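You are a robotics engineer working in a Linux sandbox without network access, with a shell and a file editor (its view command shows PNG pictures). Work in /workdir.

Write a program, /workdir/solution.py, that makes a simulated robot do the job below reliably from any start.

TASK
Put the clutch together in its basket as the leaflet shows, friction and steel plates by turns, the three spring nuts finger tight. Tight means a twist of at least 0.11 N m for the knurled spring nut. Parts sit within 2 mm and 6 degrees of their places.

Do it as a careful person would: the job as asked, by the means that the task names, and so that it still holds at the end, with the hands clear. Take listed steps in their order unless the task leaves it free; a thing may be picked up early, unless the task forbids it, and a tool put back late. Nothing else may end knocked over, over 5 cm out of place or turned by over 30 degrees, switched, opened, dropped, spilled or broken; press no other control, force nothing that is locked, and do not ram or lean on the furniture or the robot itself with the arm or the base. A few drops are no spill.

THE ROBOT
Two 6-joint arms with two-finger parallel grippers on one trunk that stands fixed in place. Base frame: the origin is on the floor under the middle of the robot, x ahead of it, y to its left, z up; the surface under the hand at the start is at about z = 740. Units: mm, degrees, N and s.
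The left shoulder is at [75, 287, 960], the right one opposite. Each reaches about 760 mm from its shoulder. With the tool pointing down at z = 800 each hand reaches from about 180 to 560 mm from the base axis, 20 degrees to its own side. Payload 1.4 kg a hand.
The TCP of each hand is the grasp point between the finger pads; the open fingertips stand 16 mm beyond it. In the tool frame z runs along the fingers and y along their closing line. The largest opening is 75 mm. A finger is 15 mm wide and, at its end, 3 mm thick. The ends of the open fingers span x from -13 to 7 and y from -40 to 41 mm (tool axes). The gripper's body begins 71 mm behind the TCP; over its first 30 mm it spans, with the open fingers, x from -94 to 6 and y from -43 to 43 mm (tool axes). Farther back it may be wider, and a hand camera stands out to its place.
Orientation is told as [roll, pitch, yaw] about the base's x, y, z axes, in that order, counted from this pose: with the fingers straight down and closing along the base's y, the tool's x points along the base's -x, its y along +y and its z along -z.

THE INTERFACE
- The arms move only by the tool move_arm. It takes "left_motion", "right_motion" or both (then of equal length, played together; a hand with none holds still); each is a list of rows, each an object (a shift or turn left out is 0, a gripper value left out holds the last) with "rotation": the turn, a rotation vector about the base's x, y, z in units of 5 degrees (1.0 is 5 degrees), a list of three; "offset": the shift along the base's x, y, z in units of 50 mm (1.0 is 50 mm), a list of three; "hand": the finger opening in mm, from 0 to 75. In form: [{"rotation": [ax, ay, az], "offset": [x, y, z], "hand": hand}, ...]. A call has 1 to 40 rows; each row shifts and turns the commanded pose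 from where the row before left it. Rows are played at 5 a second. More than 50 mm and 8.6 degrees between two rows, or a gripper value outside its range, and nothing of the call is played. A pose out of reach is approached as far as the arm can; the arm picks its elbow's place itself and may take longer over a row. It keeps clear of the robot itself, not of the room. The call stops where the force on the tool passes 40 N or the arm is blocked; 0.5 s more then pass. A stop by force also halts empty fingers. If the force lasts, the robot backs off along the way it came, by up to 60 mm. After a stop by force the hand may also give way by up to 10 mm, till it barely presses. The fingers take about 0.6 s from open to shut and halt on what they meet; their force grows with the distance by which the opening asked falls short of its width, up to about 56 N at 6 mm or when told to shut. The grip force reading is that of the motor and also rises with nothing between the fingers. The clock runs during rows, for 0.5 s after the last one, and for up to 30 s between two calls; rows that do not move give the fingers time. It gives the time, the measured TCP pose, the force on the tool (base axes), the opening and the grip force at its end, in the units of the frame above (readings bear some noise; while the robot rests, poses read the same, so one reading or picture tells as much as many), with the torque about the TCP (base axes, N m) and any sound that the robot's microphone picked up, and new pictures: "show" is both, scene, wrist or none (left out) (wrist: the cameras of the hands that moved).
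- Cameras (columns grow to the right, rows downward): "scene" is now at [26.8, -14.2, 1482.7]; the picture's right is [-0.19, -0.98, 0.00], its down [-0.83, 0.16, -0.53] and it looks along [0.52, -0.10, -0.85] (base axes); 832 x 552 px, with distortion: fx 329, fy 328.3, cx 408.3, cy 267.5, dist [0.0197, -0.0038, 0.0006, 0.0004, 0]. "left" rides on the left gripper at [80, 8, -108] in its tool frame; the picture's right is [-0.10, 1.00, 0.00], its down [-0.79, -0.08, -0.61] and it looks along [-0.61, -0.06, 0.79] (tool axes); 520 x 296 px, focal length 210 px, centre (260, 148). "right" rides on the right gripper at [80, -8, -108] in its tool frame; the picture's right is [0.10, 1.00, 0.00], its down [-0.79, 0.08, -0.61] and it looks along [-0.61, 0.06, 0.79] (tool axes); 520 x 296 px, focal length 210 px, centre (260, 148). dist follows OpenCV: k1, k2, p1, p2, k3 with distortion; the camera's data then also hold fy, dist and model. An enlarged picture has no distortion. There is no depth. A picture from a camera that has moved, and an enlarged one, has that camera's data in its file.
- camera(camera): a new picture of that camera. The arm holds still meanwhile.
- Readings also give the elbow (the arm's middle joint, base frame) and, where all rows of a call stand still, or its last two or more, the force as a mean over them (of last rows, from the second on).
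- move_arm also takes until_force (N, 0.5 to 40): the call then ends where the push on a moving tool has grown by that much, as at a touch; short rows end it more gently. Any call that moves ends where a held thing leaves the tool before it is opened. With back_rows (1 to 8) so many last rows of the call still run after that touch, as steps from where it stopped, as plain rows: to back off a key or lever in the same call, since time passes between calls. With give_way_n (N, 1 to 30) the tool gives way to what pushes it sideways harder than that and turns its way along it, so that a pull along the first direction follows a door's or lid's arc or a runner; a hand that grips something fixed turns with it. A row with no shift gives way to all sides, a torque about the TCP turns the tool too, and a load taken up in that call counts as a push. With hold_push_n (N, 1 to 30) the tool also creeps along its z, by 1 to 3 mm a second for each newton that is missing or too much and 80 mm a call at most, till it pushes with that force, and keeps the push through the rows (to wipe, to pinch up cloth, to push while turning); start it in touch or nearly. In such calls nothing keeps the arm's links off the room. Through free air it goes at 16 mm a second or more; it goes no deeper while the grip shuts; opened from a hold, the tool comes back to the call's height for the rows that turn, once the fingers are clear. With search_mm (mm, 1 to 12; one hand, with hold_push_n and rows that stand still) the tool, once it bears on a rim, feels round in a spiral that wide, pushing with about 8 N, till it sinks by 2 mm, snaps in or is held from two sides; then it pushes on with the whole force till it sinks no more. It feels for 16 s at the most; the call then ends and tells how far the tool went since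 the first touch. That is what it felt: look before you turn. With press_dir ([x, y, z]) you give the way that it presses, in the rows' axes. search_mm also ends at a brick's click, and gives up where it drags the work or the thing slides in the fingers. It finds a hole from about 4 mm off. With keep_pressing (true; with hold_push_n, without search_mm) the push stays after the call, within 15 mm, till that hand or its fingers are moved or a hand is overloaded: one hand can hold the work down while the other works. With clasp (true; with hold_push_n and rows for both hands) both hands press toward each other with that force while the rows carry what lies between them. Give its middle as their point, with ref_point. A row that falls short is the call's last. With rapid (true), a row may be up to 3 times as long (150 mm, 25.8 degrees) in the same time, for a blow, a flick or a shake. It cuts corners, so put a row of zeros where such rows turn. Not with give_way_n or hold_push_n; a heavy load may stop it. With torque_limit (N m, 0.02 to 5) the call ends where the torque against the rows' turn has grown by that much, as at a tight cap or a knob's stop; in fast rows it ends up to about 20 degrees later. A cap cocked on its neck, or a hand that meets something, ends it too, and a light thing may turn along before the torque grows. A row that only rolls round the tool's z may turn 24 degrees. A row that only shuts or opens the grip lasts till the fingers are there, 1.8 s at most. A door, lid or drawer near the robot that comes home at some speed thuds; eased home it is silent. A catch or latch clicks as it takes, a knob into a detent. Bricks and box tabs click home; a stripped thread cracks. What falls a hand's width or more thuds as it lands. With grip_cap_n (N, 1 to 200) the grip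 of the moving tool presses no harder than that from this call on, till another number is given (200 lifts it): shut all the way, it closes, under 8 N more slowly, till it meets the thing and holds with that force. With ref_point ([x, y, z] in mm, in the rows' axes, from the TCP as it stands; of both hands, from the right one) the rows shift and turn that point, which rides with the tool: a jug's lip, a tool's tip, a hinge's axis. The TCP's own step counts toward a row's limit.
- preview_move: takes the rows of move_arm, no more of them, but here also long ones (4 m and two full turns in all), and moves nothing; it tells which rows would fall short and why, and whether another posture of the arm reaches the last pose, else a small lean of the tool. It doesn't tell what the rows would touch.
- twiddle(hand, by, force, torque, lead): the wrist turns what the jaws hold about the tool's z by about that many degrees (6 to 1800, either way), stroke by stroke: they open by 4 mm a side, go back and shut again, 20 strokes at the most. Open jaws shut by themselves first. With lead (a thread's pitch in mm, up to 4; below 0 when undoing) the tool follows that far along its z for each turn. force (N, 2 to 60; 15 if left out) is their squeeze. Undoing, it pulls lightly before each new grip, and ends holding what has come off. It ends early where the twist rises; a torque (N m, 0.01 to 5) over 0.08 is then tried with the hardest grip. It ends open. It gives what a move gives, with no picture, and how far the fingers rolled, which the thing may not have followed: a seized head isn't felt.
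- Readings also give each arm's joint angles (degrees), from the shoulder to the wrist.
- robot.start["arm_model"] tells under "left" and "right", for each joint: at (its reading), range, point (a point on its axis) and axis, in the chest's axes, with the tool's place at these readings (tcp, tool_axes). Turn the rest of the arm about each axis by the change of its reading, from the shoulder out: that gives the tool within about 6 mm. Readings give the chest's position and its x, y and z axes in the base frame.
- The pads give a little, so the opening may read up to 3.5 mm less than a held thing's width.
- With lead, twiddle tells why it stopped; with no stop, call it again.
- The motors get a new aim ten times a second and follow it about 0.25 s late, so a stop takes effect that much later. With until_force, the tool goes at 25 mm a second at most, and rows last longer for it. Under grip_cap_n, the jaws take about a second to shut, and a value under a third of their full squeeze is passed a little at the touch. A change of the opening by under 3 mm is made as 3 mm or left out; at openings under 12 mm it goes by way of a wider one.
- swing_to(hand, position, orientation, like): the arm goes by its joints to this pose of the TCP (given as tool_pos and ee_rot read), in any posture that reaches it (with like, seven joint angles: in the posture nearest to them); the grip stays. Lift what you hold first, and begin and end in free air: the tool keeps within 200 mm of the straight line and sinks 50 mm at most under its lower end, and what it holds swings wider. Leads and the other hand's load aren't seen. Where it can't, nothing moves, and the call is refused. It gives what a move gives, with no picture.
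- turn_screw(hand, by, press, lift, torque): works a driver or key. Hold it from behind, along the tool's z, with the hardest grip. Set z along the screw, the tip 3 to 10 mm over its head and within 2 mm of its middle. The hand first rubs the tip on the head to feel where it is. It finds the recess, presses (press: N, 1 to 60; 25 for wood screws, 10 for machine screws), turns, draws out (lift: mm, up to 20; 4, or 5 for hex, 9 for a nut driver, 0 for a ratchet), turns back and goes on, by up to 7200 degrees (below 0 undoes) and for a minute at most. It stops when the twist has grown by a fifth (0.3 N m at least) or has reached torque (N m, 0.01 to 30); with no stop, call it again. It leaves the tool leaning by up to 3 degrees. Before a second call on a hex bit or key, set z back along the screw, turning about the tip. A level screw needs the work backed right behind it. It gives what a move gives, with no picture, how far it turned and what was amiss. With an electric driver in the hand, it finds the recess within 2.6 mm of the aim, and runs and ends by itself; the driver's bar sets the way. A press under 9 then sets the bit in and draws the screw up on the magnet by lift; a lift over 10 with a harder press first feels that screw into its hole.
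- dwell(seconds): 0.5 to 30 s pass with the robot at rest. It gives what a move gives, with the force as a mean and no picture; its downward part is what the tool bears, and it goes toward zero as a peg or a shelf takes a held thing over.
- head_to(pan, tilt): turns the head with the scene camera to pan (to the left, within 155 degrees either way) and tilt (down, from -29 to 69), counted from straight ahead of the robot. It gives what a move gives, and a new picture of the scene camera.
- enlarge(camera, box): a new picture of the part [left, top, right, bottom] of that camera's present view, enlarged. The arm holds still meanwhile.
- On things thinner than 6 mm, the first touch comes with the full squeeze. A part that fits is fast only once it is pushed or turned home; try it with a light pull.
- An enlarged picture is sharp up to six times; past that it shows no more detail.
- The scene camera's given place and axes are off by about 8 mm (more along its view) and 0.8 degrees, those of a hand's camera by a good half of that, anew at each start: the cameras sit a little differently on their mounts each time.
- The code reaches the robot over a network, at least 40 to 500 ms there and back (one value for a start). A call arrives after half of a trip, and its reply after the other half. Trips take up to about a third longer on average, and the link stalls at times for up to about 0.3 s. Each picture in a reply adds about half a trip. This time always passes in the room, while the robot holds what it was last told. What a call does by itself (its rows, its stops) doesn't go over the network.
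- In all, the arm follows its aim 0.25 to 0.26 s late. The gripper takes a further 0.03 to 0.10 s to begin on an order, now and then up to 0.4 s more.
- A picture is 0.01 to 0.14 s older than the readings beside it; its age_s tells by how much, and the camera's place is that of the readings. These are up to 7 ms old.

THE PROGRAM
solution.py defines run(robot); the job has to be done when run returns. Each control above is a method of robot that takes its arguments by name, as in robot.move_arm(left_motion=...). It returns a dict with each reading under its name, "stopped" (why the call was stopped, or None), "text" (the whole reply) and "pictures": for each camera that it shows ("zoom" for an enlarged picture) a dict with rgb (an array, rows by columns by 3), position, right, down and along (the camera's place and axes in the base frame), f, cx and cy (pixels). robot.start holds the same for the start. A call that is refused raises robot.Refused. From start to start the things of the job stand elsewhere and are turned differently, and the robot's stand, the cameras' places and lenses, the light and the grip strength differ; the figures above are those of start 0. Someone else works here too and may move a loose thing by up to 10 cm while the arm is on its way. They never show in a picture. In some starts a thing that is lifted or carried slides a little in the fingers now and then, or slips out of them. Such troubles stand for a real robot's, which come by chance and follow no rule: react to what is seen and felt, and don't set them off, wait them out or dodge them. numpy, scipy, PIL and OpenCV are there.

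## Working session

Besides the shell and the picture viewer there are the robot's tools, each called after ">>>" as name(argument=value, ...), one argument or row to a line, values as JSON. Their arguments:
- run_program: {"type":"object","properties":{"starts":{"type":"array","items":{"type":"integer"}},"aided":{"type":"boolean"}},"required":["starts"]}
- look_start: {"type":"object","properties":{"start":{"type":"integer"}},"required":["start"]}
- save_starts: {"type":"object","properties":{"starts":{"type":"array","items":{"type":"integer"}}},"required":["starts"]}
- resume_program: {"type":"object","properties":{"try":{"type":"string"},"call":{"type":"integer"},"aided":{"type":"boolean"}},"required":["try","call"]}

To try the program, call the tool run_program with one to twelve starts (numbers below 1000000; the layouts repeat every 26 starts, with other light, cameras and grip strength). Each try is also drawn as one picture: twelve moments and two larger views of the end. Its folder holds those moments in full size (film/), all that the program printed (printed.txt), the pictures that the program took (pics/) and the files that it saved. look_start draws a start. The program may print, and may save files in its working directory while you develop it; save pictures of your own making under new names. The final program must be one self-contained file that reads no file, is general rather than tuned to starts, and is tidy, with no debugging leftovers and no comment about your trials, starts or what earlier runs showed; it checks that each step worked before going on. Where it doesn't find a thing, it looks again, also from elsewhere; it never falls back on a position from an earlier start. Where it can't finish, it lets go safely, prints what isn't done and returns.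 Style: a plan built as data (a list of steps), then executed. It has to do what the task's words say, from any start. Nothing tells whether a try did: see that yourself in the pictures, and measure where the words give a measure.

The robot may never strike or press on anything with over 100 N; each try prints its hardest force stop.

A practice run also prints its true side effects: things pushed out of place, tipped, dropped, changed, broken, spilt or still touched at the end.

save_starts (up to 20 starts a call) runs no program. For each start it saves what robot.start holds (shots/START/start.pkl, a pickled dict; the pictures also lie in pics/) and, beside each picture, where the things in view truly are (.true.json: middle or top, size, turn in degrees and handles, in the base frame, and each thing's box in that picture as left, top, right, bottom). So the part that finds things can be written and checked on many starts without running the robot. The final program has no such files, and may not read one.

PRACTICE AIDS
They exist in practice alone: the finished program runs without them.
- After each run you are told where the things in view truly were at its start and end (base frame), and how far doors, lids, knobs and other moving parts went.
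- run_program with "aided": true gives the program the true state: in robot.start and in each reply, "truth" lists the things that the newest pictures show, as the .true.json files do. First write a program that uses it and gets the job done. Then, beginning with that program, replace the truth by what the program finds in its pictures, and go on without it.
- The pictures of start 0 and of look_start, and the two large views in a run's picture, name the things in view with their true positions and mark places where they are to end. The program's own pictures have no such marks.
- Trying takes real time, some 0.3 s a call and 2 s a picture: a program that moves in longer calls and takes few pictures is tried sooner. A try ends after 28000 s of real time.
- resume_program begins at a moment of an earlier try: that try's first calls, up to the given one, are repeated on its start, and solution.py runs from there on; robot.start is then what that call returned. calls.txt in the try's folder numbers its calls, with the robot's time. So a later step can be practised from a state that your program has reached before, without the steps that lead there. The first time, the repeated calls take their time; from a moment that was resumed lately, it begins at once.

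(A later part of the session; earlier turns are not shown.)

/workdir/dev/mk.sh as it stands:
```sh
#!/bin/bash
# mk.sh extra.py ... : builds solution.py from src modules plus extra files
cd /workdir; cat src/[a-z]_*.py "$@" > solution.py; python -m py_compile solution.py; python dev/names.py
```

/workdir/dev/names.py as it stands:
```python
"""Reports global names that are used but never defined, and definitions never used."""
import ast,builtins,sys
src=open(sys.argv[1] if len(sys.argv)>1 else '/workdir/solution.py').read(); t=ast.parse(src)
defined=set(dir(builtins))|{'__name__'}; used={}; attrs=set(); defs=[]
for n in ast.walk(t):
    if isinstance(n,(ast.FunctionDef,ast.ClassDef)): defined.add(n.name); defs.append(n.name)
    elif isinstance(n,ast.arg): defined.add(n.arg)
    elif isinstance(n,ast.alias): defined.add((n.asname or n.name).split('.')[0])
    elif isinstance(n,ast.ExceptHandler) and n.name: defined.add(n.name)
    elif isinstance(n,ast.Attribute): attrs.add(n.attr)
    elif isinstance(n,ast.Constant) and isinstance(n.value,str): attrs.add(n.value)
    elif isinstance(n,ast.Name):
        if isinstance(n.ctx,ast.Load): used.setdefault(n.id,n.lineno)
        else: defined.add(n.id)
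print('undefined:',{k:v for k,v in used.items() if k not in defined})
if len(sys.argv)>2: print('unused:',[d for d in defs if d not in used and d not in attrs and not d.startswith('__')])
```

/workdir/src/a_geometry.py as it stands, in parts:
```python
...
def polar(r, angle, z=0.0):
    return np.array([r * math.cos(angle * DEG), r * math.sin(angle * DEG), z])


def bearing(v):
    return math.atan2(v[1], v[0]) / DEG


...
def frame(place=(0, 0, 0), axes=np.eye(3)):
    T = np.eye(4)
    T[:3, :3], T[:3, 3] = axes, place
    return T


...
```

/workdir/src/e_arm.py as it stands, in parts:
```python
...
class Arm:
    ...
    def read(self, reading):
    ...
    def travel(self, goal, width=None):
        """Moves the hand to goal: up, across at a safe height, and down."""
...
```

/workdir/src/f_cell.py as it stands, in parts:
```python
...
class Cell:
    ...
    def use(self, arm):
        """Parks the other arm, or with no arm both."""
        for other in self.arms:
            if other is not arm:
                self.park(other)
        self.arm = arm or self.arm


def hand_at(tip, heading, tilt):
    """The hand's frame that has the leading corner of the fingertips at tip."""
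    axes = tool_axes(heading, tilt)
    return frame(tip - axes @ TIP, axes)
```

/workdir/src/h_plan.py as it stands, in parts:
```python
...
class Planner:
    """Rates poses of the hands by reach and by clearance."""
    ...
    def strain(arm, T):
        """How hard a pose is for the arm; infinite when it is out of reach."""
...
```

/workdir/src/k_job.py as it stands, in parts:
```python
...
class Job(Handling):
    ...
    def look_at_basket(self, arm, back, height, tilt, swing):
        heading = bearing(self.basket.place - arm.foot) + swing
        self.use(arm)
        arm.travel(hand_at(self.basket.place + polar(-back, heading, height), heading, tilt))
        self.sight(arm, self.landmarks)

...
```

>>> run_program(
  starts=[2,9,12],
)

```text
start 2: the program ran to its end; ended at 56 s after 37 calls; force stops 0; side effects: none; picture: runs/024_start2/film.png
truly, at the start (base frame, mm): clutch hub middle [671.0, 175.0, 773.0], turned 93.0 degrees; friction plate middle [580.0, 305.0, 760.0], turned -90.0 degrees; steel clutch plate middle [580.0, -155.0, 759.0], turned -90.0 degrees; friction plate middle [415.0, 305.0, 760.0], turned -90.0 degrees; steel clutch plate middle [580.0, -305.0, 759.0], turned -90.0 degrees; friction plate middle [415.0, 155.0, 760.0], turned -90.0 degrees; pressure plate middle [417.0, -378.0, 759.0], turned 120.0 degrees; clutch spring middle [450.0, -90.0, 759.0], turned -90.0 degrees; clutch spring middle [450.0, -140.0, 759.0], turned -90.0 degrees; clutch spring middle [485.0, -174.0, 759.0], turned 25.0 degrees; knurled spring nut middle [372.0, -72.0, 755.0], turned -179.0 degrees; knurled spring nut middle [418.0, -156.0, 755.0], turned -68.0 degrees; knurled spring nut middle [311.0, -209.0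, 746.0], turned 27.0 degrees; clutch parts board middle [495.0, 0.0, 749.0], turned -90.0 degrees; clutch basket middle [565.0, 0.0, 778.0], turned -90.0 degrees
truly, at the end (base frame, mm): clutch hub middle [671.0, 175.0, 773.0], turned 93.0 degrees; friction plate middle [580.0, 305.0, 760.0], turned -90.0 degrees; steel clutch plate middle [580.0, -155.0, 759.0], turned -90.0 degrees; friction plate middle [415.0, 305.0, 760.0], turned -90.0 degrees; steel clutch plate middle [580.0, -305.0, 759.0], turned -90.0 degrees; friction plate middle [415.0, 155.0, 760.0], turned -90.0 degrees; pressure plate middle [417.0, -378.0, 759.0], turned 120.0 degrees; clutch spring middle [450.0, -90.0, 759.0], turned -90.0 degrees; clutch spring middle [450.0, -140.0, 759.0], turned -90.0 degrees; clutch spring middle [485.0, -174.0, 759.0], turned 25.0 degrees; knurled spring nut middle [372.0, -72.0, 755.0], turned -179.0 degrees; knurled spring nut middle [418.0, -156.0, 755.0], turned -68.0 degrees; knurled spring nut middle [311.0, -209.0, 746.0], turned 27.0 degrees
True
True

start 9: the program ran to its end; ended at 52 s after 42 calls; force stops 0; side effects: none; picture: runs/024_start9/film.png
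truly, at the start (base frame, mm): clutch hub middle [688.0, 51.0, 775.0], turned 83.0 degrees; friction plate middle [630.0, 205.0, 760.0], turned -90.0 degrees; steel clutch plate middle [630.0, -255.0, 759.0], turned -90.0 degrees; friction plate middle [465.0, 205.0, 760.0], turned -90.0 degrees; steel clutch plate middle [630.0, -405.0, 759.0], turned -90.0 degrees; friction plate middle [465.0, 55.0, 760.0], turned -90.0 degrees; pressure plate middle [422.0, -431.0, 759.0], turned 3.0 degrees; clutch spring middle [500.0, -190.0, 759.0], turned -90.0 degrees; clutch spring middle [552.0, -236.0, 759.0], turned 155.0 degrees; clutch spring middle [543.0, -302.0, 759.0], turned -167.0 degrees; knurled spring nut middle [481.0, -152.0, 755.0], turned -77.0 degrees; knurled spring nut middle [422.0, -274.0, 755.0], turned -134.0 degrees; knurled spring nut middle [364.0, -287.0, 749.0], turned 86.0 degrees; clutch parts board middle [545.0, -100.0, 749.0], turned -90.0 degrees; clutch basket middle [615.0, -100.0, 778.0], turned -90.0 degrees
truly, at the end (base frame, mm): clutch hub middle [688.0, 51.0, 775.0], turned 83.0 degrees; friction plate middle [630.0, 205.0, 760.0], turned -90.0 degrees; steel clutch plate middle [630.0, -255.0, 759.0], turned -90.0 degrees; friction plate middle [465.0, 205.0, 760.0], turned -90.0 degrees; steel clutch plate middle [630.0, -405.0, 759.0], turned -90.0 degrees; friction plate middle [465.0, 55.0, 760.0], turned -90.0 degrees; pressure plate middle [422.0, -431.0, 759.0], turned 3.0 degrees; clutch spring middle [500.0, -190.0, 759.0], turned -90.0 degrees; clutch spring middle [552.0, -236.0, 759.0], turned 155.0 degrees; clutch spring middle [543.0, -302.0, 759.0], turned -167.0 degrees; knurled spring nut middle [481.0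, -152.0, 755.0], turned -77.0 degrees; knurled spring nut middle [422.0, -274.0, 755.0], turned -134.0 degrees; knurled spring nut middle [364.0, -287.0, 749.0], turned 86.0 degrees
True
calibrate the hands: the left hand cannot reach where it is to go
calibrate the hands: the left hand cannot reach where it is to go
calibrate the hands: the left hand cannot reach where it is to go
calibrate the hands: the left hand cannot reach where it is to go
calibrate the hands: the left hand cannot reach where it is to go
calibrate the hands: the left hand cannot reach where it is to go
False

start 12: the program ran to its end; ended at 61 s after 36 calls; force stops 0; side effects: none; picture: runs/024_start12/film.png
truly, at the start (base frame, mm): clutch hub middle [646.0, 158.0, 775.0], turned -163.0 degrees; friction plate middle [580.0, 305.0, 760.0], turned -90.0 degrees; steel clutch plate middle [580.0, -155.0, 759.0], turned -90.0 degrees; friction plate middle [415.0, 305.0, 760.0], turned -90.0 degrees; steel clutch plate middle [580.0, -305.0, 759.0], turned -90.0 degrees; friction plate middle [415.0, 155.0, 760.0], turned -90.0 degrees; pressure plate middle [387.0, -327.0, 759.0], turned -18.0 degrees; clutch spring middle [448.0, -38.0, 759.0], turned -161.0 degrees; clutch spring middle [495.0, -110.0, 759.0], turned 45.0 degrees; clutch spring middle [451.0, -206.0, 759.0], turned -107.0 degrees; knurled spring nut middle [397.0, -19.0, 755.0], turned -134.0 degrees; knurled spring nut middle [321.0, -139.0, 751.0], turned 111.0 degrees; knurled spring nut middle [358.0, -186.0, 755.0], turned -73.0 degrees; clutch parts board middle [495.0, 0.0, 749.0], turned -90.0 degrees; clutch basket middle [565.0, 0.0, 778.0], turned -90.0 degrees
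truly, at the end (base frame, mm): clutch hub middle [646.0, 158.0, 775.0], turned -163.0 degrees; friction plate middle [580.0, 305.0, 760.0], turned -90.0 degrees; steel clutch plate middle [580.0, -155.0, 759.0], turned -90.0 degrees; friction plate middle [415.0, 305.0, 760.0], turned -90.0 degrees; steel clutch plate middle [580.0, -305.0, 759.0], turned -90.0 degrees; friction plate middle [415.0, 155.0, 760.0], turned -90.0 degrees; pressure plate middle [387.0, -327.0, 759.0], turned -18.0 degrees; clutch spring middle [448.0, -38.0, 759.0], turned -161.0 degrees; clutch spring middle [495.0, -110.0, 759.0], turned 45.0 degrees; clutch spring middle [451.0, -206.0, 759.0], turned -107.0 degrees; knurled spring nut middle [397.0, -19.0, 755.0], turned -134.0 degrees; knurled spring nut middle [321.0, -139.0, 751.0], turned 111.0 degrees; knurled spring nut middle [358.0, -186.0, 755.0], turned -73.0 degrees
True
True
```

```bash
cd /workdir; cut -c1-170 runs/024_start2/log.txt; for s in 9 12; do grep -E "STOCK|END|!!" runs/024_start$s/log.txt | cut -c1-140; done
```

```text
     0 c0  ===== find the basket
     7 c2  find_basket None
     7 c4   best of 3 basket 0.16 (584.6 -300.2 720.0 | -31.6 lean 0.5) 0.4s
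     7 c5   best of 3 basket 0.65 (566.9 5.9 770.0 | 0.3 lean 0.4) 0.4s
     7 c5   fit 1 z 2.3 0.1s basket 0.65 n351 [ -0.5   4.6 -27.2   0.4  -0.1  -0.3]
     7 c5  find_basket -> True
     7 c5  ===== calibrate the hands
    10 c6  grip (75,) 75.0 0.1
    10 c7  fit 2 z 2.0 0.1s fingers 0.81 n154 [ 1.1  2.2 -7.9 -0.2  0.   0.3]
    14 c9  fit 3 z 1.7 0.1s basket 0.48 n369 [-25.6   2.5  -0.6  -2.4  -2.9   1.6]
    14 c9  fit 4 z 1.6 0.1s basket 0.48 n369 [-25.6   2.5  -0.6  -2.4  -3.    1.6]
    17 c11  fit 5 z 1.8 0.1s basket 0.61 n298 [2.6 3.3 0.6 0.3 0.4 0.1]
    20 c13  fit 6 z 1.2 0.1s basket 0.58 n290 [-1.6  0.3  0.5  0.1 -0.1  0.3]
    21 c14  grip (75,) 75.0 0.0
    21 c15  fit 7 z 1.2 0.1s fingers 0.80 n154 [-1.9  2.1 -1.5 -0.6 -0.1 -0. ]
    30 c18  fit 8 z 2.2 0.1s basket 0.47 n372 [-0.3 -9.4 -8.1 -0.9 -2.6  5.8]
    30 c18  fit 9 z 2.1 0.1s basket 0.47 n372 [-0.3 -9.4 -8.1 -0.9 -2.6  5.8]
    32 c20  fit 10 z 2.7 0.1s basket 0.52 n318 [ 5.2  3.8  2.4  0.2 -0.1  0.6]
    35 c22  fit 11 z 1.0 0.1s basket 0.54 n383 [ 1.5  0.4 -0.7  0.4 -0.2  0.4]
    35 c22  take_stock put in the hub
    41 c23   survey None . .
    41 c25    best of 2 hub 0.21 (428.4 -373.3 752.4 | -1.8 lean 0.5) 0.2s
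    41 c25    best of 2 friction plate 0.28 (428.2 -372.1 754.7 | -9.1 lean 0.8) 0.2s
    41 c25    best of 2 steel plate 0.30 (433.5 -378.3 747.2 | -3.6 lean 2.4) 0.2s
    41 c25    best of 2 pressure plate 0.51 (430.0 -374.6 749.7 | 18.4 lean 0.1) 0.2s
    41 c25    best of 16 pressure plate 0.64 (430.1 -374.7 749.5 | 90.8 lean 0.1) 1.6s
    41 c25    fit 12 z 0.4 0.1s pressure plate 0.60 n415 [-0.   0.  -0.   0.   1.3  2.3]
    41 c26    best of 2 hub 0.41 (674.9 180.2 752.0 | 3.3 lean 8.4) 0.2s
    41 c26    best of 2 friction plate 0.27 (681.1 182.3 743.6 | 0.1 lean 6.0) 0.1s
    41 c26    best of 2 steel plate 0.29 (677.7 181.9 749.2 | 12.6 lean 6.9) 0.1s
    41 c26    best of 2 pressure plate 0.25 (674.5 180.6 749.3 | 7.6 lean 0.2) 0.1s
    41 c26    best of 16 hub 0.54 (675.9 180.5 750.8 | 63.1 lean 8.2) 1.5s
    41 c26    fit 13 z 0.2 0.1s hub 0.54 n299 [-0.3 -0.3  1.5  0.1  0.   0.1]
    41 c27    best of 2 hub 0.22 (587.7 -297.8 749.3 | -0.6 lean 0.0) 0.2s
    41 c27    best of 2 friction plate 0.27 (591.8 -300.0 758.7 | 12.1 lean 0.5) 0.1s
    41 c27    best of 2 steel plate 0.63 (593.4 -300.8 758.6 | 0.3 lean 0.1) 0.1s
    41 c27    best of 2 pressure plate 0.19 (583.6 -295.5 764.7 | 1.1 lean 5.3) 0.1s
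    41 c27    best of 8 steel plate 0.63 (593.5 -300.9 758.5 | 0.3 lean 0.1) 0.5s
    41 c27    fit 14 z 0.4 0.1s steel plate 0.59 n315 [ 0.  -0.   0.   0.1  0.1 -0. ]
    41 c28    best of 2 hub 0.22 (586.6 -148.9 749.4 | -0.1 lean 0.1) 0.2s
    41 c28    best of 2 friction plate 0.28 (590.9 -150.1 758.4 | 17.6 lean 0.5) 0.1s
    41 c28    best of 2 steel plate 0.62 (592.2 -150.4 758.5 | 0.4 lean 0.2) 0.1s
    41 c28    best of 2 pressure plate 0.21 (578.7 -146.3 769.2 | 12.1 lean 5.1) 0.1s
    41 c28    best of 8 steel plate 0.62 (592.3 -150.4 758.5 | 0.4 lean 0.2) 0.5s
    41 c28    fit 15 z 0.4 0.1s steel plate 0.58 n310 [-0.   0.  -0.1  0.2 -0.  -0. ]
    41 c29    best of 2 hub 0.20 (420.3 306.9 763.8 | 8.8 lean 1.2) 0.2s
    41 c29    best of 2 friction plate 0.65 (423.9 309.9 757.5 | 0.5 lean 0.2) 0.1s
    41 c29    best of 2 steel plate 0.36 (424.9 310.6 757.6 | -2.0 lean 0.2) 0.1s
    41 c29    best of 2 pressure plate 0.26 (417.2 304.5 767.2 | 5.1 lean 1.2) 0.2s
    41 c29    best of 8 friction plate 0.65 (424.0 309.9 757.4 | 0.5 lean 0.2) 0.5s
    41 c29    fit 16 z 2.1 0.1s friction plate 0.61 n371 [-0.4  0.   1.1 -0.2  7.7 12.9]
    41 c30    best of 2 hub 0.22 (589.0 305.7 749.4 | 7.2 lean 0.0) 0.2s
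    41 c30    best of 2 friction plate 0.63 (588.4 310.7 759.5 | 0.5 lean 0.2) 0.1s
    41 c30    best of 2 steel plate 0.34 (587.7 310.3 762.4 | 5.4 lean 1.1) 0.1s
    41 c30    best of 2 pressure plate 0.24 (584.6 309.8 749.3 | -2.0 lean 0.3) 0.1s
    41 c30    best of 8 friction plate 0.67 (589.5 311.3 758.2 | 0.5 lean 0.1) 0.5s
    41 c30    fit 17 z 0.2 0.1s friction plate 0.63 n369 [-0.  -0.   0.1 -0.1  0.   0. ]
    41 c31    best of 2 hub 0.20 (427.1 160.5 749.4 | -0.9 lean 0.3) 0.2s
    41 c31    best of 2 friction plate 0.63 (424.8 159.4 757.9 | 0.4 lean 0.2) 0.1s
    41 c31    best of 2 steel plate 0.36 (425.4 159.6 758.1 | -1.8 lean 0.1) 0.1s
    41 c31    best of 2 pressure plate 0.24 (417.4 156.3 768.8 | -0.3 lean 0.7) 0.2s
    41 c31    best of 8 friction plate 0.63 (424.8 159.4 757.9 | 0.4 lean 0.2) 0.5s
    41 c31    fit 18 z 1.0 0.1s friction plate 0.59 n371 [-0.1  0.   0.5 -0.2  0.1 -0. ]
    41 c32    best of 1 spring 0.97 (496.9 -170.2 749.2 | -0.0 lean 0.1) 0.1s
    41 c32    fit 19 z 0.2 0.1s spring 0.92 n69 [-0.6  0.4 -0.2  0.  -0.   0. ]
    41 c33    best of 1 spring 0.85 (461.6 -136.4 749.1 | 0.0 lean 0.1) 0.1s
    41 c33    fit 20 z 0.4 0.1s spring 0.80 n69 [ 0.2 -0.1  0.2  0.1  0.  -0. ]
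    41 c34    best of 1 spring 0.82 (461.2 -86.2 749.0 | -0.0 lean 0.1) 0.1s
    41 c34    fit 21 z 0.5 0.1s spring 0.77 n69 [-0.8  0.1  0.1  0.1  0.  -0. ]
    41 c35    best of 1 nut 0.71 (429.5 -152.7 749.2 | -0.0 lean 0.0) 0.1s
    41 c35    best of 13 nut 0.71 (429.5 -152.7 749.2 | -0.0 lean 0.0) 0.5s
    41 c35    fit 22 z 0.2 0.0s nut 0.66 n128 [-0.5 -0.3  0.1 -0.   0.  -0. ]
    41 c36    best of 1 nut 0.79 (322.3 -206.9 740.2 | 0.1 lean 0.0) 0.1s
    41 c36    fit 23 z 1.1 0.0s nut 0.74 n131 [ 2.2 -3.4  1.8 -0.  -0.  -0. ]
    41 c37    best of 1 nut 0.72 (382.3 -68.6 749.3 | -0.0 lean 0.0) 0.1s
    41 c37    best of 13 nut 0.72 (382.3 -68.6 749.3 | -0.0 lean 0.0) 0.6s
    41 c37    fit 24 z 0.1 0.1s nut 0.67 n130 [ 0.  -0.1 -0.  -0.  -0.   0. ]
    41 c37   STOCK pressure plate(429.3 -374.8 749.2 | 90.8 lean 0.1) 0.60
    41 c37   STOCK hub(674.9 180.6 751.3 | 63.2 lean 8.3) 0.54
    41 c37   STOCK steel plate(592.7 -300.9 758.2 | 0.3 lean 0.0) 0.59
    41 c37   STOCK steel plate(591.8 -150.5 758.2 | 0.4 lean 0.1) 0.58
    41 c37   STOCK friction plate(423.6 310.1 758.2 | 0.4 lean 0.1) 0.61
    41 c37   STOCK friction plate(589.5 311.4 758.2 | 0.4 lean 0.0) 0.63
    41 c37   STOCK friction plate(424.5 159.5 758.1 | 0.4 lean 0.2) 0.59
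    41 c37   STOCK spring(496.5 -170.3 749.2 | 0.0 lean 0.0) 0.92
    41 c37   STOCK spring(461.3 -136.6 749.2 | 0.0 lean 0.1) 0.80
    41 c37   STOCK spring(461.0 -86.4 749.2 | 0.0 lean 0.1) 0.77
    41 c37   STOCK nut(429.0 -152.5 749.2 | 0.0 lean 0.0) 0.66
    41 c37   STOCK nut(321.9 -206.6 740.3 | -0.0 lean 0.0) 0.74
    41 c37   STOCK nut(382.4 -68.6 749.2 | 0.0 lean 0.0) 0.67
    41 c37  END cpu 18
    32 c42   STOCK pressure plate(439.3 -432.4 750.5 | 94.3 lean 0.1) 0.56
    32 c42   STOCK steel plate(647.7 -403.7 759.4 | 0.8 lean 0.1) 0.57
    32 c42   STOCK hub(700.3 54.6 750.6 | 54.0 lean 0.2) 0.55
    32 c42   STOCK steel plate(645.9 -253.3 759.5 | 0.8 lean 0.1) 0.58
    32 c42   STOCK friction plate(474.5 206.3 759.4 | 0.8 lean 0.1) 0.57
    32 c42   STOCK friction plate(476.4 55.6 759.4 | 0.8 lean 0.2) 0.54
    32 c42   STOCK friction plate(640.3 208.6 759.4 | 60.7 lean 0.1) 0.59
    32 c42   STOCK spring(567.3 -235.4 750.5 | 0.0 lean 0.0) 0.85
    32 c42   STOCK spring(559.1 -301.9 750.5 | 0.0 lean 0.1) 0.79
    32 c42   STOCK spring(514.6 -190.0 750.5 | 0.0 lean 0.1) 0.74
    32 c42   STOCK nut(386.3 -289.2 750.5 | 178.1 lean 90.0) 0.59
    32 c42   STOCK nut(437.3 -275.1 750.5 | 0.0 lean 0.0) 0.57
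    32 c42   STOCK nut(494.9 -152.0 750.5 | -0.0 lean 0.0) 0.60
    32 c42  END cpu 18
    42 c36   STOCK hub(647.4 153.2 748.1 | 47.1 lean 0.1) 0.57
    42 c36   STOCK pressure plate(384.4 -331.7 748.0 | 71.9 lean 0.1) 0.59
    42 c36   STOCK steel plate(578.4 -310.9 757.0 | -0.4 lean 0.0) 0.60
    42 c36   STOCK steel plate(579.3 -160.5 757.1 | -0.3 lean 0.0) 0.59
    42 c36   STOCK friction plate(416.6 302.1 757.0 | -0.3 lean 0.2) 0.60
    42 c36   STOCK friction plate(582.3 301.2 757.0 | -0.3 lean 0.1) 0.62
    42 c36   STOCK friction plate(415.8 151.6 757.0 | -0.4 lean 0.3) 0.58
    42 c36   STOCK spring(449.5 -211.0 748.1 | 0.0 lean 0.1) 0.78
    42 c36   STOCK spring(494.3 -114.8 748.1 | 0.0 lean 0.0) 0.93
    42 c36   STOCK spring(447.6 -42.4 748.1 | 0.0 lean 0.0) 0.84
    42 c36   STOCK nut(323.1 -142.7 745.1 | -178.6 lean 39.0) 0.64
    42 c36   STOCK nut(356.2 -190.2 748.1 | -0.0 lean 0.0) 0.66
    42 c36   STOCK nut(396.2 -23.0 748.1 | 0.0 lean 0.0) 0.66
    42 c36  END cpu 19
```

```bash
cd /workdir && python - <<'E'
p='/workdir/src/k_job.py'
s=open(p).read()
old="""        heading = bearing(self.basket.place - arm.foot) + swing
        self.use(arm)
        arm.travel(hand_at(self.basket.place + polar(-back, heading, height), heading, tilt))
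"""
new="""        \"\"\"Looks at the basket from so far before and over it, or from as near to that as the arm reaches.\"\"\"
        outward = bearing(self.basket.place - arm.foot)
        pose = hand_at(self.basket.place + polar(-back, outward + swing, height), outward + swing, tilt)
        poses = [frame(polar(-inward, outward)) @ pose for inward in range(0, 200, 10)]
        self.use(arm)
        arm.travel(min(poses, key=lambda T: Planner.strain(arm, T) > 3))
"""
assert old in s
open(p,'w').write(s.replace(old,new))
E
dev/mk.sh dev/dbg.py
```

```text
undefined: {}
```

>>> run_program(
  starts=[2,9,12,3],
)

```text
start 2: the program ran to its end; ended at 1763 s after 1044 calls; force stops 0; side effects: none; picture: runs/025_start2/film.png
truly, at the start (base frame, mm): clutch hub middle [671.0, 175.0, 773.0], turned 93.0 degrees; friction plate middle [580.0, 305.0, 760.0], turned -90.0 degrees; steel clutch plate middle [580.0, -155.0, 759.0], turned -90.0 degrees; friction plate middle [415.0, 305.0, 760.0], turned -90.0 degrees; steel clutch plate middle [580.0, -305.0, 759.0], turned -90.0 degrees; friction plate middle [415.0, 155.0, 760.0], turned -90.0 degrees; pressure plate middle [417.0, -378.0, 759.0], turned 120.0 degrees; clutch spring middle [450.0, -90.0, 759.0], turned -90.0 degrees; clutch spring middle [450.0, -140.0, 759.0], turned -90.0 degrees; clutch spring middle [485.0, -174.0, 759.0], turned 25.0 degrees; knurled spring nut middle [372.0, -72.0, 755.0], turned -179.0 degrees; knurled spring nut middle [418.0, -156.0, 755.0], turned -68.0 degrees; knurled spring nut middle [311.0, -209.0, 746.0], turned 27.0 degrees; clutch parts board middle [495.0, 0.0, 749.0], turned -90.0 degrees; clutch basket middle [565.0, 0.0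, 778.0], turned -90.0 degrees
truly, at the end (base frame, mm): clutch hub middle [565.0, 0.0, 811.0], turned 29.0 degrees; friction plate middle [565.0, 0.0, 791.0], turned -151.0 degrees; friction plate middle [565.0, 0.0, 796.0], turned -151.0 degrees; steel clutch plate middle [565.0, 0.0, 793.0], turned -31.0 degrees; friction plate middle [565.0, 0.0, 802.0], turned -151.0 degrees; pressure plate middle [565.0, 0.0, 813.0], turned 150.0 degrees; clutch spring middle [592.0, -19.0, 817.0], turned -94.0 degrees; clutch spring middle [554.0, 19.0, 817.0], turned -102.0 degrees; clutch spring middle [553.0, -19.0, 817.0], turned 45.0 degrees; knurled spring nut middle [554.0, 20.0, 834.0], turned -159.0 degrees; knurled spring nut middle [553.0, -19.0, 834.0], turned -85.0 degrees; knurled spring nut middle [587.0, 0.0, 834.0], turned 58.0 degrees
Done: find the basket
Done: calibrate the hands
Done: put in the hub
Done: put in friction plate 1
Done: put in steel plate 1
Done: put in friction plate 2
Done: put in steel plate 2
Done: put in friction plate 3
Done: put on the pressure plate
put on spring 1: the spring does not go in
Done: put on spring 1
put on spring 2: the spring does not go in
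Done: put on spring 2
put on spring 3: the right hand cannot reach where it is to go
Done: put on spring 3
Done: screw on nut 1
Done: screw on nut 2
Done: screw on nut 3
Done: withdraw and check

start 9: the program ran to its end; ended at 1188 s after 743 calls; force stops 0; side effects: none; picture: runs/025_start9/film.png
truly, at the start (base frame, mm): clutch hub middle [688.0, 51.0, 775.0], turned 83.0 degrees; friction plate middle [630.0, 205.0, 760.0], turned -90.0 degrees; steel clutch plate middle [630.0, -255.0, 759.0], turned -90.0 degrees; friction plate middle [465.0, 205.0, 760.0], turned -90.0 degrees; steel clutch plate middle [630.0, -405.0, 759.0], turned -90.0 degrees; friction plate middle [465.0, 55.0, 760.0], turned -90.0 degrees; pressure plate middle [422.0, -431.0, 759.0], turned 3.0 degrees; clutch spring middle [500.0, -190.0, 759.0], turned -90.0 degrees; clutch spring middle [552.0, -236.0, 759.0], turned 155.0 degrees; clutch spring middle [543.0, -302.0, 759.0], turned -167.0 degrees; knurled spring nut middle [481.0, -152.0, 755.0], turned -77.0 degrees; knurled spring nut middle [422.0, -274.0, 755.0], turned -134.0 degrees; knurled spring nut middle [364.0, -287.0, 749.0], turned 86.0 degrees; clutch parts board middle [545.0, -100.0, 749.0], turned -90.0 degrees; clutch basket middle [615.0, -100.0, 778.0], turned -90.0 degrees
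truly, at the end (base frame, mm): clutch hub middle [616.0, -100.0, 811.0], turned 31.0 degrees; friction plate middle [616.0, -100.0, 802.0], turned -90.0 degrees; friction plate middle [616.0, -100.0, 791.0], turned -90.0 degrees; steel clutch plate middle [616.0, -100.0, 793.0], turned -30.0 degrees; friction plate middle [616.0, -100.0, 796.0], turned -90.0 degrees; pressure plate middle [616.0, -100.0, 813.0], turned 31.0 degrees; clutch spring middle [421.0, -104.0, 759.0], turned -88.0 degrees; clutch spring middle [630.0, -109.0, 817.0], turned -180.0 degrees; clutch spring middle [453.0, -193.0, 759.0], turned 138.0 degrees; knurled spring nut middle [481.0, -152.0, 755.0], turned -77.0 degrees; knurled spring nut middle [422.0, -274.0, 755.0], turned -134.0 degrees; knurled spring nut middle [364.0, -287.0, 749.0], turned 86.0 degrees
Done: find the basket
Done: calibrate the hands
Done: put in the hub
Done: put in friction plate 1
Done: put in steel plate 1
put in friction plate 2: the friction plate has slid in the fingers
Done: put in friction plate 2
Done: put in steel plate 2
put in friction plate 3: stopped in row 23 (left hand): the held thing left the tool; the commanded pose is now the measured one
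Done: put in friction plate 3
Done: put on the pressure plate
put on spring 1: the spring is not seen where it was
put on spring 1: the spring is not seen in the basket
put on spring 1: the spring has slid in the fingers
put on spring 1: the spring does not go in
put on spring 1: the right hand does not get to where it should
put on spring 1: the spring does not go in
Not done: put on spring 1; put on spring 2; put on spring 3; screw on nut 1; screw on nut 2; screw on nut 3; withdraw and check

start 12: the program ran to its end; ended at 930 s after 694 calls; force stops 0; side effects: none; picture: runs/025_start12/film.png
truly, at the start (base frame, mm): clutch hub middle [646.0, 158.0, 775.0], turned -163.0 degrees; friction plate middle [580.0, 305.0, 760.0], turned -90.0 degrees; steel clutch plate middle [580.0, -155.0, 759.0], turned -90.0 degrees; friction plate middle [415.0, 305.0, 760.0], turned -90.0 degrees; steel clutch plate middle [580.0, -305.0, 759.0], turned -90.0 degrees; friction plate middle [415.0, 155.0, 760.0], turned -90.0 degrees; pressure plate middle [387.0, -327.0, 759.0], turned -18.0 degrees; clutch spring middle [448.0, -38.0, 759.0], turned -161.0 degrees; clutch spring middle [495.0, -110.0, 759.0], turned 45.0 degrees; clutch spring middle [451.0, -206.0, 759.0], turned -107.0 degrees; knurled spring nut middle [397.0, -19.0, 755.0], turned -134.0 degrees; knurled spring nut middle [321.0, -139.0, 751.0], turned 111.0 degrees; knurled spring nut middle [358.0, -186.0, 755.0], turned -73.0 degrees; clutch parts board middle [495.0, 0.0, 749.0], turned -90.0 degrees; clutch basket middle [565.0, 0.0, 778.0], turned -90.0 degrees
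truly, at the end (base frame, mm): clutch hub middle [565.0, 0.0, 811.0], turned 150.0 degrees; friction plate middle [565.0, 0.0, 791.0], turned -150.0 degrees; steel clutch plate middle [565.0, 0.0, 799.0], turned -30.0 degrees; friction plate middle [565.0, -1.0, 796.0], turned -150.0 degrees; steel clutch plate middle [565.0, 0.0, 793.0], turned -30.0 degrees; friction plate middle [565.0, -1.0, 802.0], turned -150.0 degrees; pressure plate middle [564.0, 0.0, 813.0], turned 30.0 degrees; clutch spring middle [554.0, 19.0, 817.0], turned -161.0 degrees; clutch spring middle [588.0, -1.0, 817.0], turned 61.0 degrees; clutch spring middle [357.0, -149.0, 759.0], turned -118.0 degrees; knurled spring nut middle [397.0, -19.0, 755.0], turned -134.0 degrees; knurled spring nut middle [320.0, -140.0, 750.0], turned 109.0 degrees; knurled spring nut middle [358.0, -186.0, 755.0], turned -73.0 degrees
Done: find the basket
Done: calibrate the hands
Done: put in the hub
put in friction plate 1: the friction plate has slid in the fingers
Done: put in friction plate 1
Done: put in steel plate 1
Done: put in friction plate 2
put in steel plate 2: stopped in row 5 (right hand): the held thing left the tool; the commanded pose is now the measured one
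Done: put in steel plate 2
Done: put in friction plate 3
Done: put on the pressure plate
Done: put on spring 1
Done: put on spring 2
put on spring 3: the left hand does not get to where it should
put on spring 3: the left hand does not get to where it should
put on spring 3: the right hand does not get to where it should
put on spring 3: stopped in row 2 (right hand): the arm was blocked (forearm on something outside); the commanded pose is now the measured one
put on spring 3: the right hand does not get to where it should
put on spring 3: the right hand does not get to where it should
Not done: put on spring 3; screw on nut 1; screw on nut 2; screw on nut 3; withdraw and check

start 3: the program ran to its end; ended at 1652 s after 1075 calls; force stops 0; side effects: none; picture: runs/025_start3/film.png
truly, at the start (base frame, mm): clutch hub middle [600.0, 57.0, 775.0], turned 73.0 degrees; friction plate middle [530.0, 205.0, 760.0], turned -90.0 degrees; steel clutch plate middle [530.0, -255.0, 759.0], turned -90.0 degrees; friction plate middle [365.0, 205.0, 760.0], turned -90.0 degrees; steel clutch plate middle [530.0, -405.0, 759.0], turned -90.0 degrees; friction plate middle [365.0, 55.0, 760.0], turned -90.0 degrees; pressure plate middle [316.0, -392.0, 759.0], turned 11.0 degrees; clutch spring middle [415.0, -176.0, 759.0], turned 77.0 degrees; clutch spring middle [449.0, -233.0, 759.0], turned 26.0 degrees; clutch spring middle [408.0, -301.0, 759.0], turned -123.0 degrees; knurled spring nut middle [312.0, -193.0, 755.0], turned 170.0 degrees; knurled spring nut middle [355.0, -228.0, 755.0], turned 88.0 degrees; knurled spring nut middle [365.0, -298.0, 755.0], turned -4.0 degrees; clutch parts board middle [445.0, -100.0, 749.0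], turned -90.0 degrees; clutch basket middle [515.0, -100.0, 778.0], turned -90.0 degrees; leaflet middle [749.0, -323.0, 873.0], turned -86.0 degrees
truly, at the end (base frame, mm): clutch hub middle [515.0, -101.0, 811.0], turned 31.0 degrees; friction plate middle [515.0, -101.0, 791.0], turned -150.0 degrees; steel clutch plate middle [515.0, -101.0, 799.0], turned -28.0 degrees; friction plate middle [515.0, -101.0, 796.0], turned -150.0 degrees; steel clutch plate middle [515.0, -100.0, 793.0], turned -29.0 degrees; friction plate middle [514.0, -101.0, 802.0], turned -90.0 degrees; pressure plate middle [514.0, -101.0, 813.0], turned 32.0 degrees; clutch spring middle [537.0, -101.0, 817.0], turned 109.0 degrees; clutch spring middle [502.0, -81.0, 817.0], turned 53.0 degrees; clutch spring middle [503.0, -120.0, 817.0], turned 45.0 degrees; knurled spring nut middle [312.0, -193.0, 755.0], turned 170.0 degrees; knurled spring nut middle [355.0, -228.0, 755.0], turned 88.0 degrees; knurled spring nut middle [365.0, -298.0, 755.0], turned -4.0 degrees
Done: find the basket
Done: calibrate the hands
Done: put in the hub
Done: put in friction plate 1
Done: put in steel plate 1
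Done: put in friction plate 2
Done: put in steel plate 2
Done: put in friction plate 3
Done: put on the pressure plate
Done: put on spring 1
Done: put on spring 2
Not done: put on spring 3; screw on nut 1; screw on nut 2; screw on nut 3; withdraw and check
```

```bash
cd /workdir; grep -E "=====|END" runs/025_start2/log.txt; awk '/===== put on spring 1/,/===== put on spring 2/' runs/025_start2/log.txt | cut -c1-175 | grep -v STOCK | head -120
```

```text
     0 c0  ===== find the basket
     7 c5  ===== calibrate the hands
    36 c22  ===== put in the hub
   117 c79  ===== put in friction plate 1
   150 c107  ===== put in steel plate 1
   186 c135  ===== put in friction plate 2
   235 c165  ===== put in steel plate 2
   277 c192  ===== put in friction plate 3
   322 c222  ===== put on the pressure plate
   357 c248  ===== put on spring 1
   626 c419  ===== put on spring 2
   812 c535  ===== put on spring 3
   945 c651  ===== screw on nut 1
  1242 c812  ===== screw on nut 2
  1489 c918  ===== screw on nut 3
  1758 c1042  ===== withdraw and check
  1762 c1044  END cpu 106
   357 c248  ===== put on spring 1
   357 c248  take Move(1.1 spring(460.9 -86.1 750.5 | 0.0 lean 0.1) left tilt 41 open 27 gc 0.6)
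   370 c251   fit 156 z 1.0 0.0s spring 0.73 n69 [ 0.6 -1.   0.9 -0.1  0.1  0.2]
   372 c253   fit 157 z 1.7 0.0s spring 0.73 n69 [-0.1  0.   2.4 -0.   0.   0. ]
   374 c256   fit 158 z 2.4 0.0s spring 0.73 n69 [ 0.7  0.8  2.8 -0.   0.  -0. ]
   374 c256   aligned fingers [-1.1  0.9 -0.3 -0.6  0.1 -0.1]
   375 c258   fit 159 z 2.4 0.0s spring 0.74 n69 [-0.7 -0.8  2.8  0.1  0.   0.1]
   378 c263   fit 160 z 2.6 0.0s spring 0.73 n69 [ 0.4  0.5  3.4  0.2 -0.  -0.1]
   381 c268   fit 161 z 2.0 0.0s spring 0.75 n69 [ 0.   0.   2.9  0.1 -0.  -0.1]
   382 c269   aligned fingers [-0.  -0.2  0.4 -1.7 -1.1 -0.4]
   383 c270   grip (0,) 13.9 55.3
   385 c272   fit 162 z 2.1 0.0s spring 0.76 n48 [ 0.   0.5  0.7  4.6 -0.5 -1.2]
   385 c272  take -> True
   385 c272  set_in left grip [. . .]
   387 c274   fit 163 z 2.4 0.0s spring 0.64 n48 [-0.   0.2  1.1  3.8 -0.3 -0.1]
   387 c274   fit 164 z 1.8 0.1s spring 0.82 n48 [-0.2 -0.1  2.6  6.1 -0.5 -1.4]
   387 c274   fit 165 z 2.4 0.1s basket 0.58 n188 [-2.   2.   0.2  0.  -0.  -0. ] hub 0.44 n125 [-2.2  2.   0.1 -0.  -0.2  0. ]
   390 c276   fit 166 z 1.4 0.0s spring 0.77 n48 [ 0.  -0.1  3.4 -0.4  0.2  0.3]
   390 c276   fit 167 z 1.1 0.1s basket 0.64 n97 [ 0.7 -0.8  0.1 -0.   0.  -0.1] hub 0.42 n72 [ 0.7 -0.7  0.1  0.   0.  -0.1]
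   393 c281   fit 168 z 1.4 0.0s spring 0.78 n48 [-0.   0.   3.  -0.4  0.  -0.1]
   393 c281   fit 169 z 0.9 0.1s basket 0.64 n93 [ 0.4  0.3 -0.  -0.   0.  -0. ] hub 0.40 n66 [ 0.3  0.3 -0.1  0.   0.1 -0. ]
   396 c286   fit 170 z 1.5 0.0s spring 0.85 n48 [ 0.   0.1  2.5  0.4 -0.  -0. ]
   396 c286   fit 171 z 0.8 0.1s basket 0.64 n92 [-0.5 -0.2 -0.5  0.1 -0.  -0. ] hub 0.43 n83 [-0.5 -0.2 -0.4  0.1 -0.  -0.1]
   399 c290   fit 172 z 1.4 0.0s spring 0.84 n47 [ 0.   0.1  2.   0.4 -0.1 -0.1]
   399 c290   fit 173 z 0.8 0.1s basket 0.63 n96 [-0.   0.3  0.3 -0.  -0.   0. ] hub 0.43 n78 [-0.1  0.3  0.3 -0.   0.  -0. ]
   399 c290   aligned spring [ 0.7 -0.4 -0.8  0.1  0.   0.2]
   399 c290   feel [ -0.7   0.5 -13.2  -0.1  -0.   -0.2] (1.0, 1.5, 0.0)
   405 c292   fit 174 z 1.4 0.0s spring 0.79 n42 [ 0.   0.1  2.   0.1 -0.1  0. ]
   405 c292   fit 175 z 0.9 0.1s basket 0.59 n115 [ 0.2  1.  -0.2 -0.1 -0.1 -0. ] hub 0.44 n66 [ 0.2  1.  -0.3 -0.1 -0.1 -0. ]
   405 c292   worked True [ 4.4 -2.9  0.2 -0.5 -1.   0. ] in hand [-2.  -0.4  3.8  0.8  6.5 -1.1]
   405 c292   feel [-4.   2.6 -7.   0.5  1.  -0. ] (1.0, 1.5, 0.0)
   412 c294   fit 176 z 0.9 0.0s spring 0.81 n35 [-0.1 -0.   0.8  0.2  0.1  0.3]
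   412 c294   fit 177 z 0.4 0.1s basket 0.59 n130 [ 0.   0.2 -0.2 -0.   0.1 -0. ] hub 0.48 n59 [ 0.2  0.2 -0.2  0.   0.2 -0.1]
   412 c294   feel [-6.9  4.9 -2.7  0.7  1.3  0.6] (1.0, 1.5, 0.0)
   419 c296   fit 178 z 0.7 0.0s spring 0.84 n35 [-0.  -0.   1.   0.   0.2  0.1]
   419 c296   fit 179 z 1.0 0.1s basket 0.60 n118 [ 0.2 -1.5 -0.7  0.1  0.   0. ] hub 0.48 n61 [ 0.2 -1.5 -0.5  0.1 -0.1  0.1]
   419 c296   feel [-9.4  5.9 -5.5  1.4  1.9  0.1] (1.0, 1.5, 0.0)
   426 c298   fit 180 z 1.0 0.0s spring 0.73 n41 [ 0.   0.1  1.1  0.   0.  -0.1]
   426 c298   fit 181 z 0.8 0.1s basket 0.61 n105 [-0.2  0.9  0.2  0.   0.   0.1] hub 0.46 n67 [-0.1  0.9  0.2  0.1 -0.2  0.1]
   426 c298   feel [-11.9   7.   -7.3   2.1   2.6  -0.2] (1.0, 1.5, 0.0)
   433 c300   fit 182 z 1.0 0.0s spring 0.84 n43 [ 0.   0.1  1.3  0.1 -0.1 -0.1]
   433 c300   fit 183 z 0.7 0.1s basket 0.63 n100 [ 0.1 -0.5 -0.3 -0.   0.  -0.1] hub 0.46 n67 [ 0.2 -0.5 -0.4 -0.   0.1 -0. ]
   433 c300   worked False [ 5.3 -2.7 12.6 -2.  -3.2 -0.1] in hand [-2.6 -0.5  4.8  0.7  6.5 -1.2]
   435 c303   fit 184 z 0.8 0.0s spring 0.88 n48 [-0.   0.1  0.9 -0.1 -0.1  0.1]
   435 c303   fit 185 z 0.7 0.1s basket 0.62 n100 [-0.2 -0.5  0.1  0.1  0.  -0.1] hub 0.45 n80 [-0.2 -0.5  0.   0.1 -0.  -0.1]
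   435 c303   aligned spring [-0.2  0.7  0.3 -0.1 -0.2 -0. ]
   435 c303   feel [  0.3  -0.7 -14.2   0.1   0.2   0. ] (1.0, 1.5, 0.0)
   442 c305   fit 186 z 0.8 0.0s spring 0.87 n48 [-0.   0.1  0.8 -0.1 -0.1 -0. ]
   442 c305   fit 187 z 0.9 0.1s basket 0.63 n110 [ 0.6  0.4  0.2 -0.2 -0.   0. ] hub 0.40 n64 [ 0.7  0.4  0.1 -0.2  0.3 -0.1]
   442 c305   feel [ 0.9 -0.6 -7.6  0.2  0.5  0.3] (1.0, 1.5, 0.0)
   449 c307   fit 188 z 0.4 0.0s spring 0.84 n39 [ 0.   0.1  0.3  0.   0.1 -0. ]
   449 c307   fit 189 z 1.0 0.1s basket 0.61 n154 [ 0.6  0.9  0.1 -0.  -0.1  0.1] hub 0.44 n58 [ 0.6  1.   0.2  0.1 -0.3  0.1]
   449 c307   worked True [-3.6  2.3 -3.6  0.1  0.5  0.5] in hand [-3.  -0.5  5.1  0.8  5.9 -1.1]
   449 c307   feel [ 3.4 -2.1 -3.6 -0.1 -0.5 -0.5] (1.0, 1.5, 0.0)
   456 c309   fit 190 z 0.4 0.0s spring 0.82 n40 [-0.1 -0.   0.3  0.   0.1  0.1]
   456 c309   fit 191 z 0.7 0.1s basket 0.61 n157 [-0.4 -0.3 -0.3  0.1  0.1 -0. ] hub 0.44 n58 [-0.4 -0.2 -0.1  0.2 -0.1  0.1]
   456 c309   feel [ 1.4 -0.9 -3.2  0.3  0.4  0. ] (1.0, 1.5, 0.0)
   462 c311   fit 192 z 0.4 0.0s spring 0.79 n39 [-0.1  0.   0.1  0.1  0.   0.1]
   462 c311   fit 193 z 0.4 0.1s basket 0.62 n158 [-0.3  0.2 -0.1  0.  -0.  -0. ] hub 0.47 n55 [-0.2  0.2 -0.2  0.1  0.3 -0. ]
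   462 c311   feel [ 2.1 -1.9 -3.4  0.1 -0.2  0.2] (1.0, 1.5, 0.0)
   469 c313   fit 194 z 0.3 0.0s spring 0.78 n39 [-0.   0.1  0.1  0.1  0.1 -0.1]
   469 c313   fit 195 z 0.7 0.1s basket 0.59 n170 [-0.2  0.1  0.3 -0.  -0.1  0. ] hub 0.42 n58 [-0.2  0.1  0.4  0.  -0.4  0.1]
   469 c313   feel [ 1.9 -2.3 -3.5  0.1 -0.4 -0.9] (1.0, 1.5, 0.0)
   476 c315   fit 196 z 0.3 0.0s spring 0.83 n38 [-0.   0.1 -0.   0.   0.  -0. ]
   476 c315   fit 197 z 0.6 0.1s basket 0.60 n158 [ 0.1 -0.2  0.1 -0.   0.1 -0.1] hub 0.48 n55 [ 0.2 -0.2  0.1  0.1  0.5 -0. ]
   476 c315   worked False [-0.8  0.8  3.5  0.1  0.1 -0.5] in hand [-3.  -0.6  5.1  0.7  6.1 -1.3]
   478 c318   fit 198 z 0.4 0.0s spring 0.86 n48 [ 0.1  0.   0.2 -0.1 -0.1 -0.1]
   478 c318   fit 199 z 1.4 0.1s basket 0.59 n120 [ 0.3  1.  -0.4  0.  -0.   0.1] hub 0.43 n72 [ 0.3  1.  -0.3  0.1 -0.   0.1]
   482 c323   fit 200 z 0.4 0.0s spring 0.88 n48 [ 0.1 -0.   0.3 -0.1 -0.   0. ]
   482 c323   fit 201 z 0.5 0.1s basket 0.60 n110 [ 0.1  0.2  0.  -0.   0.1 -0. ] hub 0.43 n76 [ 0.1  0.2  0.1 -0.1 -0.  -0. ]
   485 c328   fit 202 z 0.3 0.0s spring 0.88 n48 [-0.   0.   0.3  0.  -0.1 -0. ]
   485 c328   fit 203 z 1.3 0.1s basket 0.64 n99 [-0.1 -0.8  0.3 -0.  -0.   0. ] hub 0.43 n70 [-0.1 -0.7  0.3 -0.  -0.   0. ]
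   485 c328   aligned spring [-0.9  0.4 -1.1 -0.5 -0.2 -0.3]
   485 c328   feel [  1.   -0.6 -12.8   0.5   0.2   0.3] (1.0, 1.5, 0.0)
   492 c330   fit 204 z 0.2 0.0s spring 0.83 n40 [-0.   0.  -0.1  0.   0.  -0. ]
   492 c330   fit 205 z 0.6 0.2s basket 0.60 n160 [-0.3  0.6 -0.1 -0.  -0.1 -0. ] hub 0.45 n58 [-0.4  0.7 -0.1 -0.1 -0.5  0.1]
   492 c330   worked True [-2.9  2.4 -3.8  0.4  0.8  0.5] in hand [-3.1 -0.6  5.3  0.8  5.8 -1.3]
   492 c330   feel [ 2.5 -2.1 -3.4 -0.4 -0.8 -0.5] (1.0, 1.5, 0.0)
   499 c332   fit 206 z 0.2 0.0s spring 0.90 n34 [-0.  -0.   0.1 -0.1  0.   0.1]
   499 c332   fit 207 z 0.5 0.2s basket 0.61 n157 [-0.1 -0.2  0.2  0.   0.  -0.1] hub 0.44 n55 [ 0.  -0.2  0.3  0.1  0.3 -0.1]
   499 c332   feel [ 2.1 -2.8 -2.8 -0.5  0.2  0.6] (1.0, 1.5, 0.0)
   506 c334   fit 208 z 0.4 0.0s spring 0.81 n40 [-0.1  0.  -0.   0.   0.1 -0. ]
   506 c334   fit 209 z 0.8 0.2s basket 0.62 n155 [-0.3  0.5 -0.3  0.  -0.2  0. ] hub 0.44 n58 [-0.3  0.5 -0.3  0.  -0.7  0.1]
   506 c334   feel [ 1.6 -2.1 -3.4 -0.1 -0.2 -1.2] (1.0, 1.5, 0.0)
   512 c336   fit 210 z 0.4 0.0s spring 0.91 n39 [ 0.1 -0.1  0.2 -0.   0.   0. ]
   512 c336   fit 211 z 0.6 0.2s basket 0.61 n156 [ 0.2 -0.2  0.  -0.   0.1  0. ] hub 0.46 n58 [ 0.2 -0.2  0.1  0.   0.4 -0.1]
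   512 c336   feel [ 2.8 -1.1 -3.4 -0.4 -0.2  0.7] (1.0, 1.5, 0.0)
   519 c338   fit 212 z 0.3 0.0s spring 0.89 n40 [-0.   0.   0.2  0.  -0.   0. ]
   519 c338   fit 213 z 0.6 0.2s basket 0.62 n148 [-0.2 -0.5 -0.2  0.  -0.1 -0. ] hub 0.48 n58 [-0.2 -0.4 -0.1  0.1 -0.2 -0.1]
   519 c338   worked False [-1.2 -0.1  3.3  0.2  0.3  0. ] in hand [-3.2 -0.6  5.4  0.7  5.7 -1.3]
   520 c339   !! set_in Mishap the spring does not go in
   520 c339  clear
   522 c340   lay_down left
   529 c346    feel [ 1.7 -0.7 -7.7 -0.4 -0.1 -0.1] (1.5, 0.0, 0.0, 14)
   533 c347    let_go left fingers(0.0 0.0 750.4 | 0.0 lean 0.0)
   534 c349     grip (19.4,) 19.7 0.0
   536 c350  take_stock put on spring 1
   536 c350   survey left . [spring]
   536 c352    best of 1 spring 0.80 (469.0 66.8 750.0 | -0.0 lean 0.2) 0.1s
   536 c352    fit 214 z 2.3 0.1s spring 0.75 n69 [-2.3  0.7  9.5 -0.1 -0.   0.1]
   536 c353    best of 1 spring 0.63 (465.4 -148.2 747.2 | -0.3 lean 0.8) 0.1s
   536 c353    best of 13 spring 0.63 (465.4 -148.2 747.2 | -0.3 lean 0.8) 0.8s
   536 c353    fit 215 z 2.5 0.1s spring 0.58 n69 [ 3.5 -4.4 -8.3  0.6 -0.3  0.5]
   536 c354    best of 1 spring 0.76 (500.7 -179.6 752.5 | -0.1 lean 0.6) 0.1s
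   536 c354    fit 216 z 3.6 0.1s spring 0.71 n69 [-6.5  3.1  7.1 -0.6 -0.1 -0. ]
   542 c355   survey None . .
   542 c357    best of 1 nut 0.70 (428.9 -151.9 750.4 | 0.0 lean 0.0) 0.1s
   542 c357    best of 13 nut 0.70 (428.9 -151.9 750.4 | 0.0 lean 0.0) 0.5s
   542 c357    fit 217 z 0.4 0.0s nut 0.65 n128 [ 0.4 -1.4  0.8  0.   0.  -0. ]
   542 c358    best of 1 nut 0.73 (382.1 -67.9 750.5 | -0.0 lean 0.0) 0.1s
   542 c358    fit 218 z 0.5 0.0s nut 0.68 n130 [-0.9  1.4 -0.9 -0.   0.   0. ]
   542 c359    best of 1 nut 0.78 (321.7 -205.9 741.5 | 0.0 lean 0.0) 0.1s
   542 c359    fit 219 z 0.6 0.0s nut 0.73 n132 [ 1.5 -1.8  0.9 -0.  -0.  -0. ]
   542 c359  take Move(1.3 spring(465.2 69.0 750.5 | 0.0 lean 0.0) right tilt 41 open 27 gc 0.6)
   551 c361   fit 220 z 2.5 0.0s spring 0.72 n69 [-1.   0.2  5.  -0.4 -0.1 -0. ]
   552 c363   fit 221 z 3.0 0.0s spring 0.70 n69 [ 1.3  0.2  4.8  0.  -0.1 -0.1]
   555 c367   fit 222 z 2.7 0.0s spring 0.72 n69 [-0.1  0.5  4.5  0.  -0.  -0. ]
   555 c367   aligned fingers [-0.2 -0.8  1.5  1.1 -0.4  0.1]
   556 c369   fit 223 z 3.2 0.0s spring 0.70 n69 [0.  0.  5.5 0.2 0.  0.1]
   559 c374   fit 224 z 2.8 0.0s spring 0.73 n69 [-0.3  0.5  4.6  0.1 -0.   0.1]
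```

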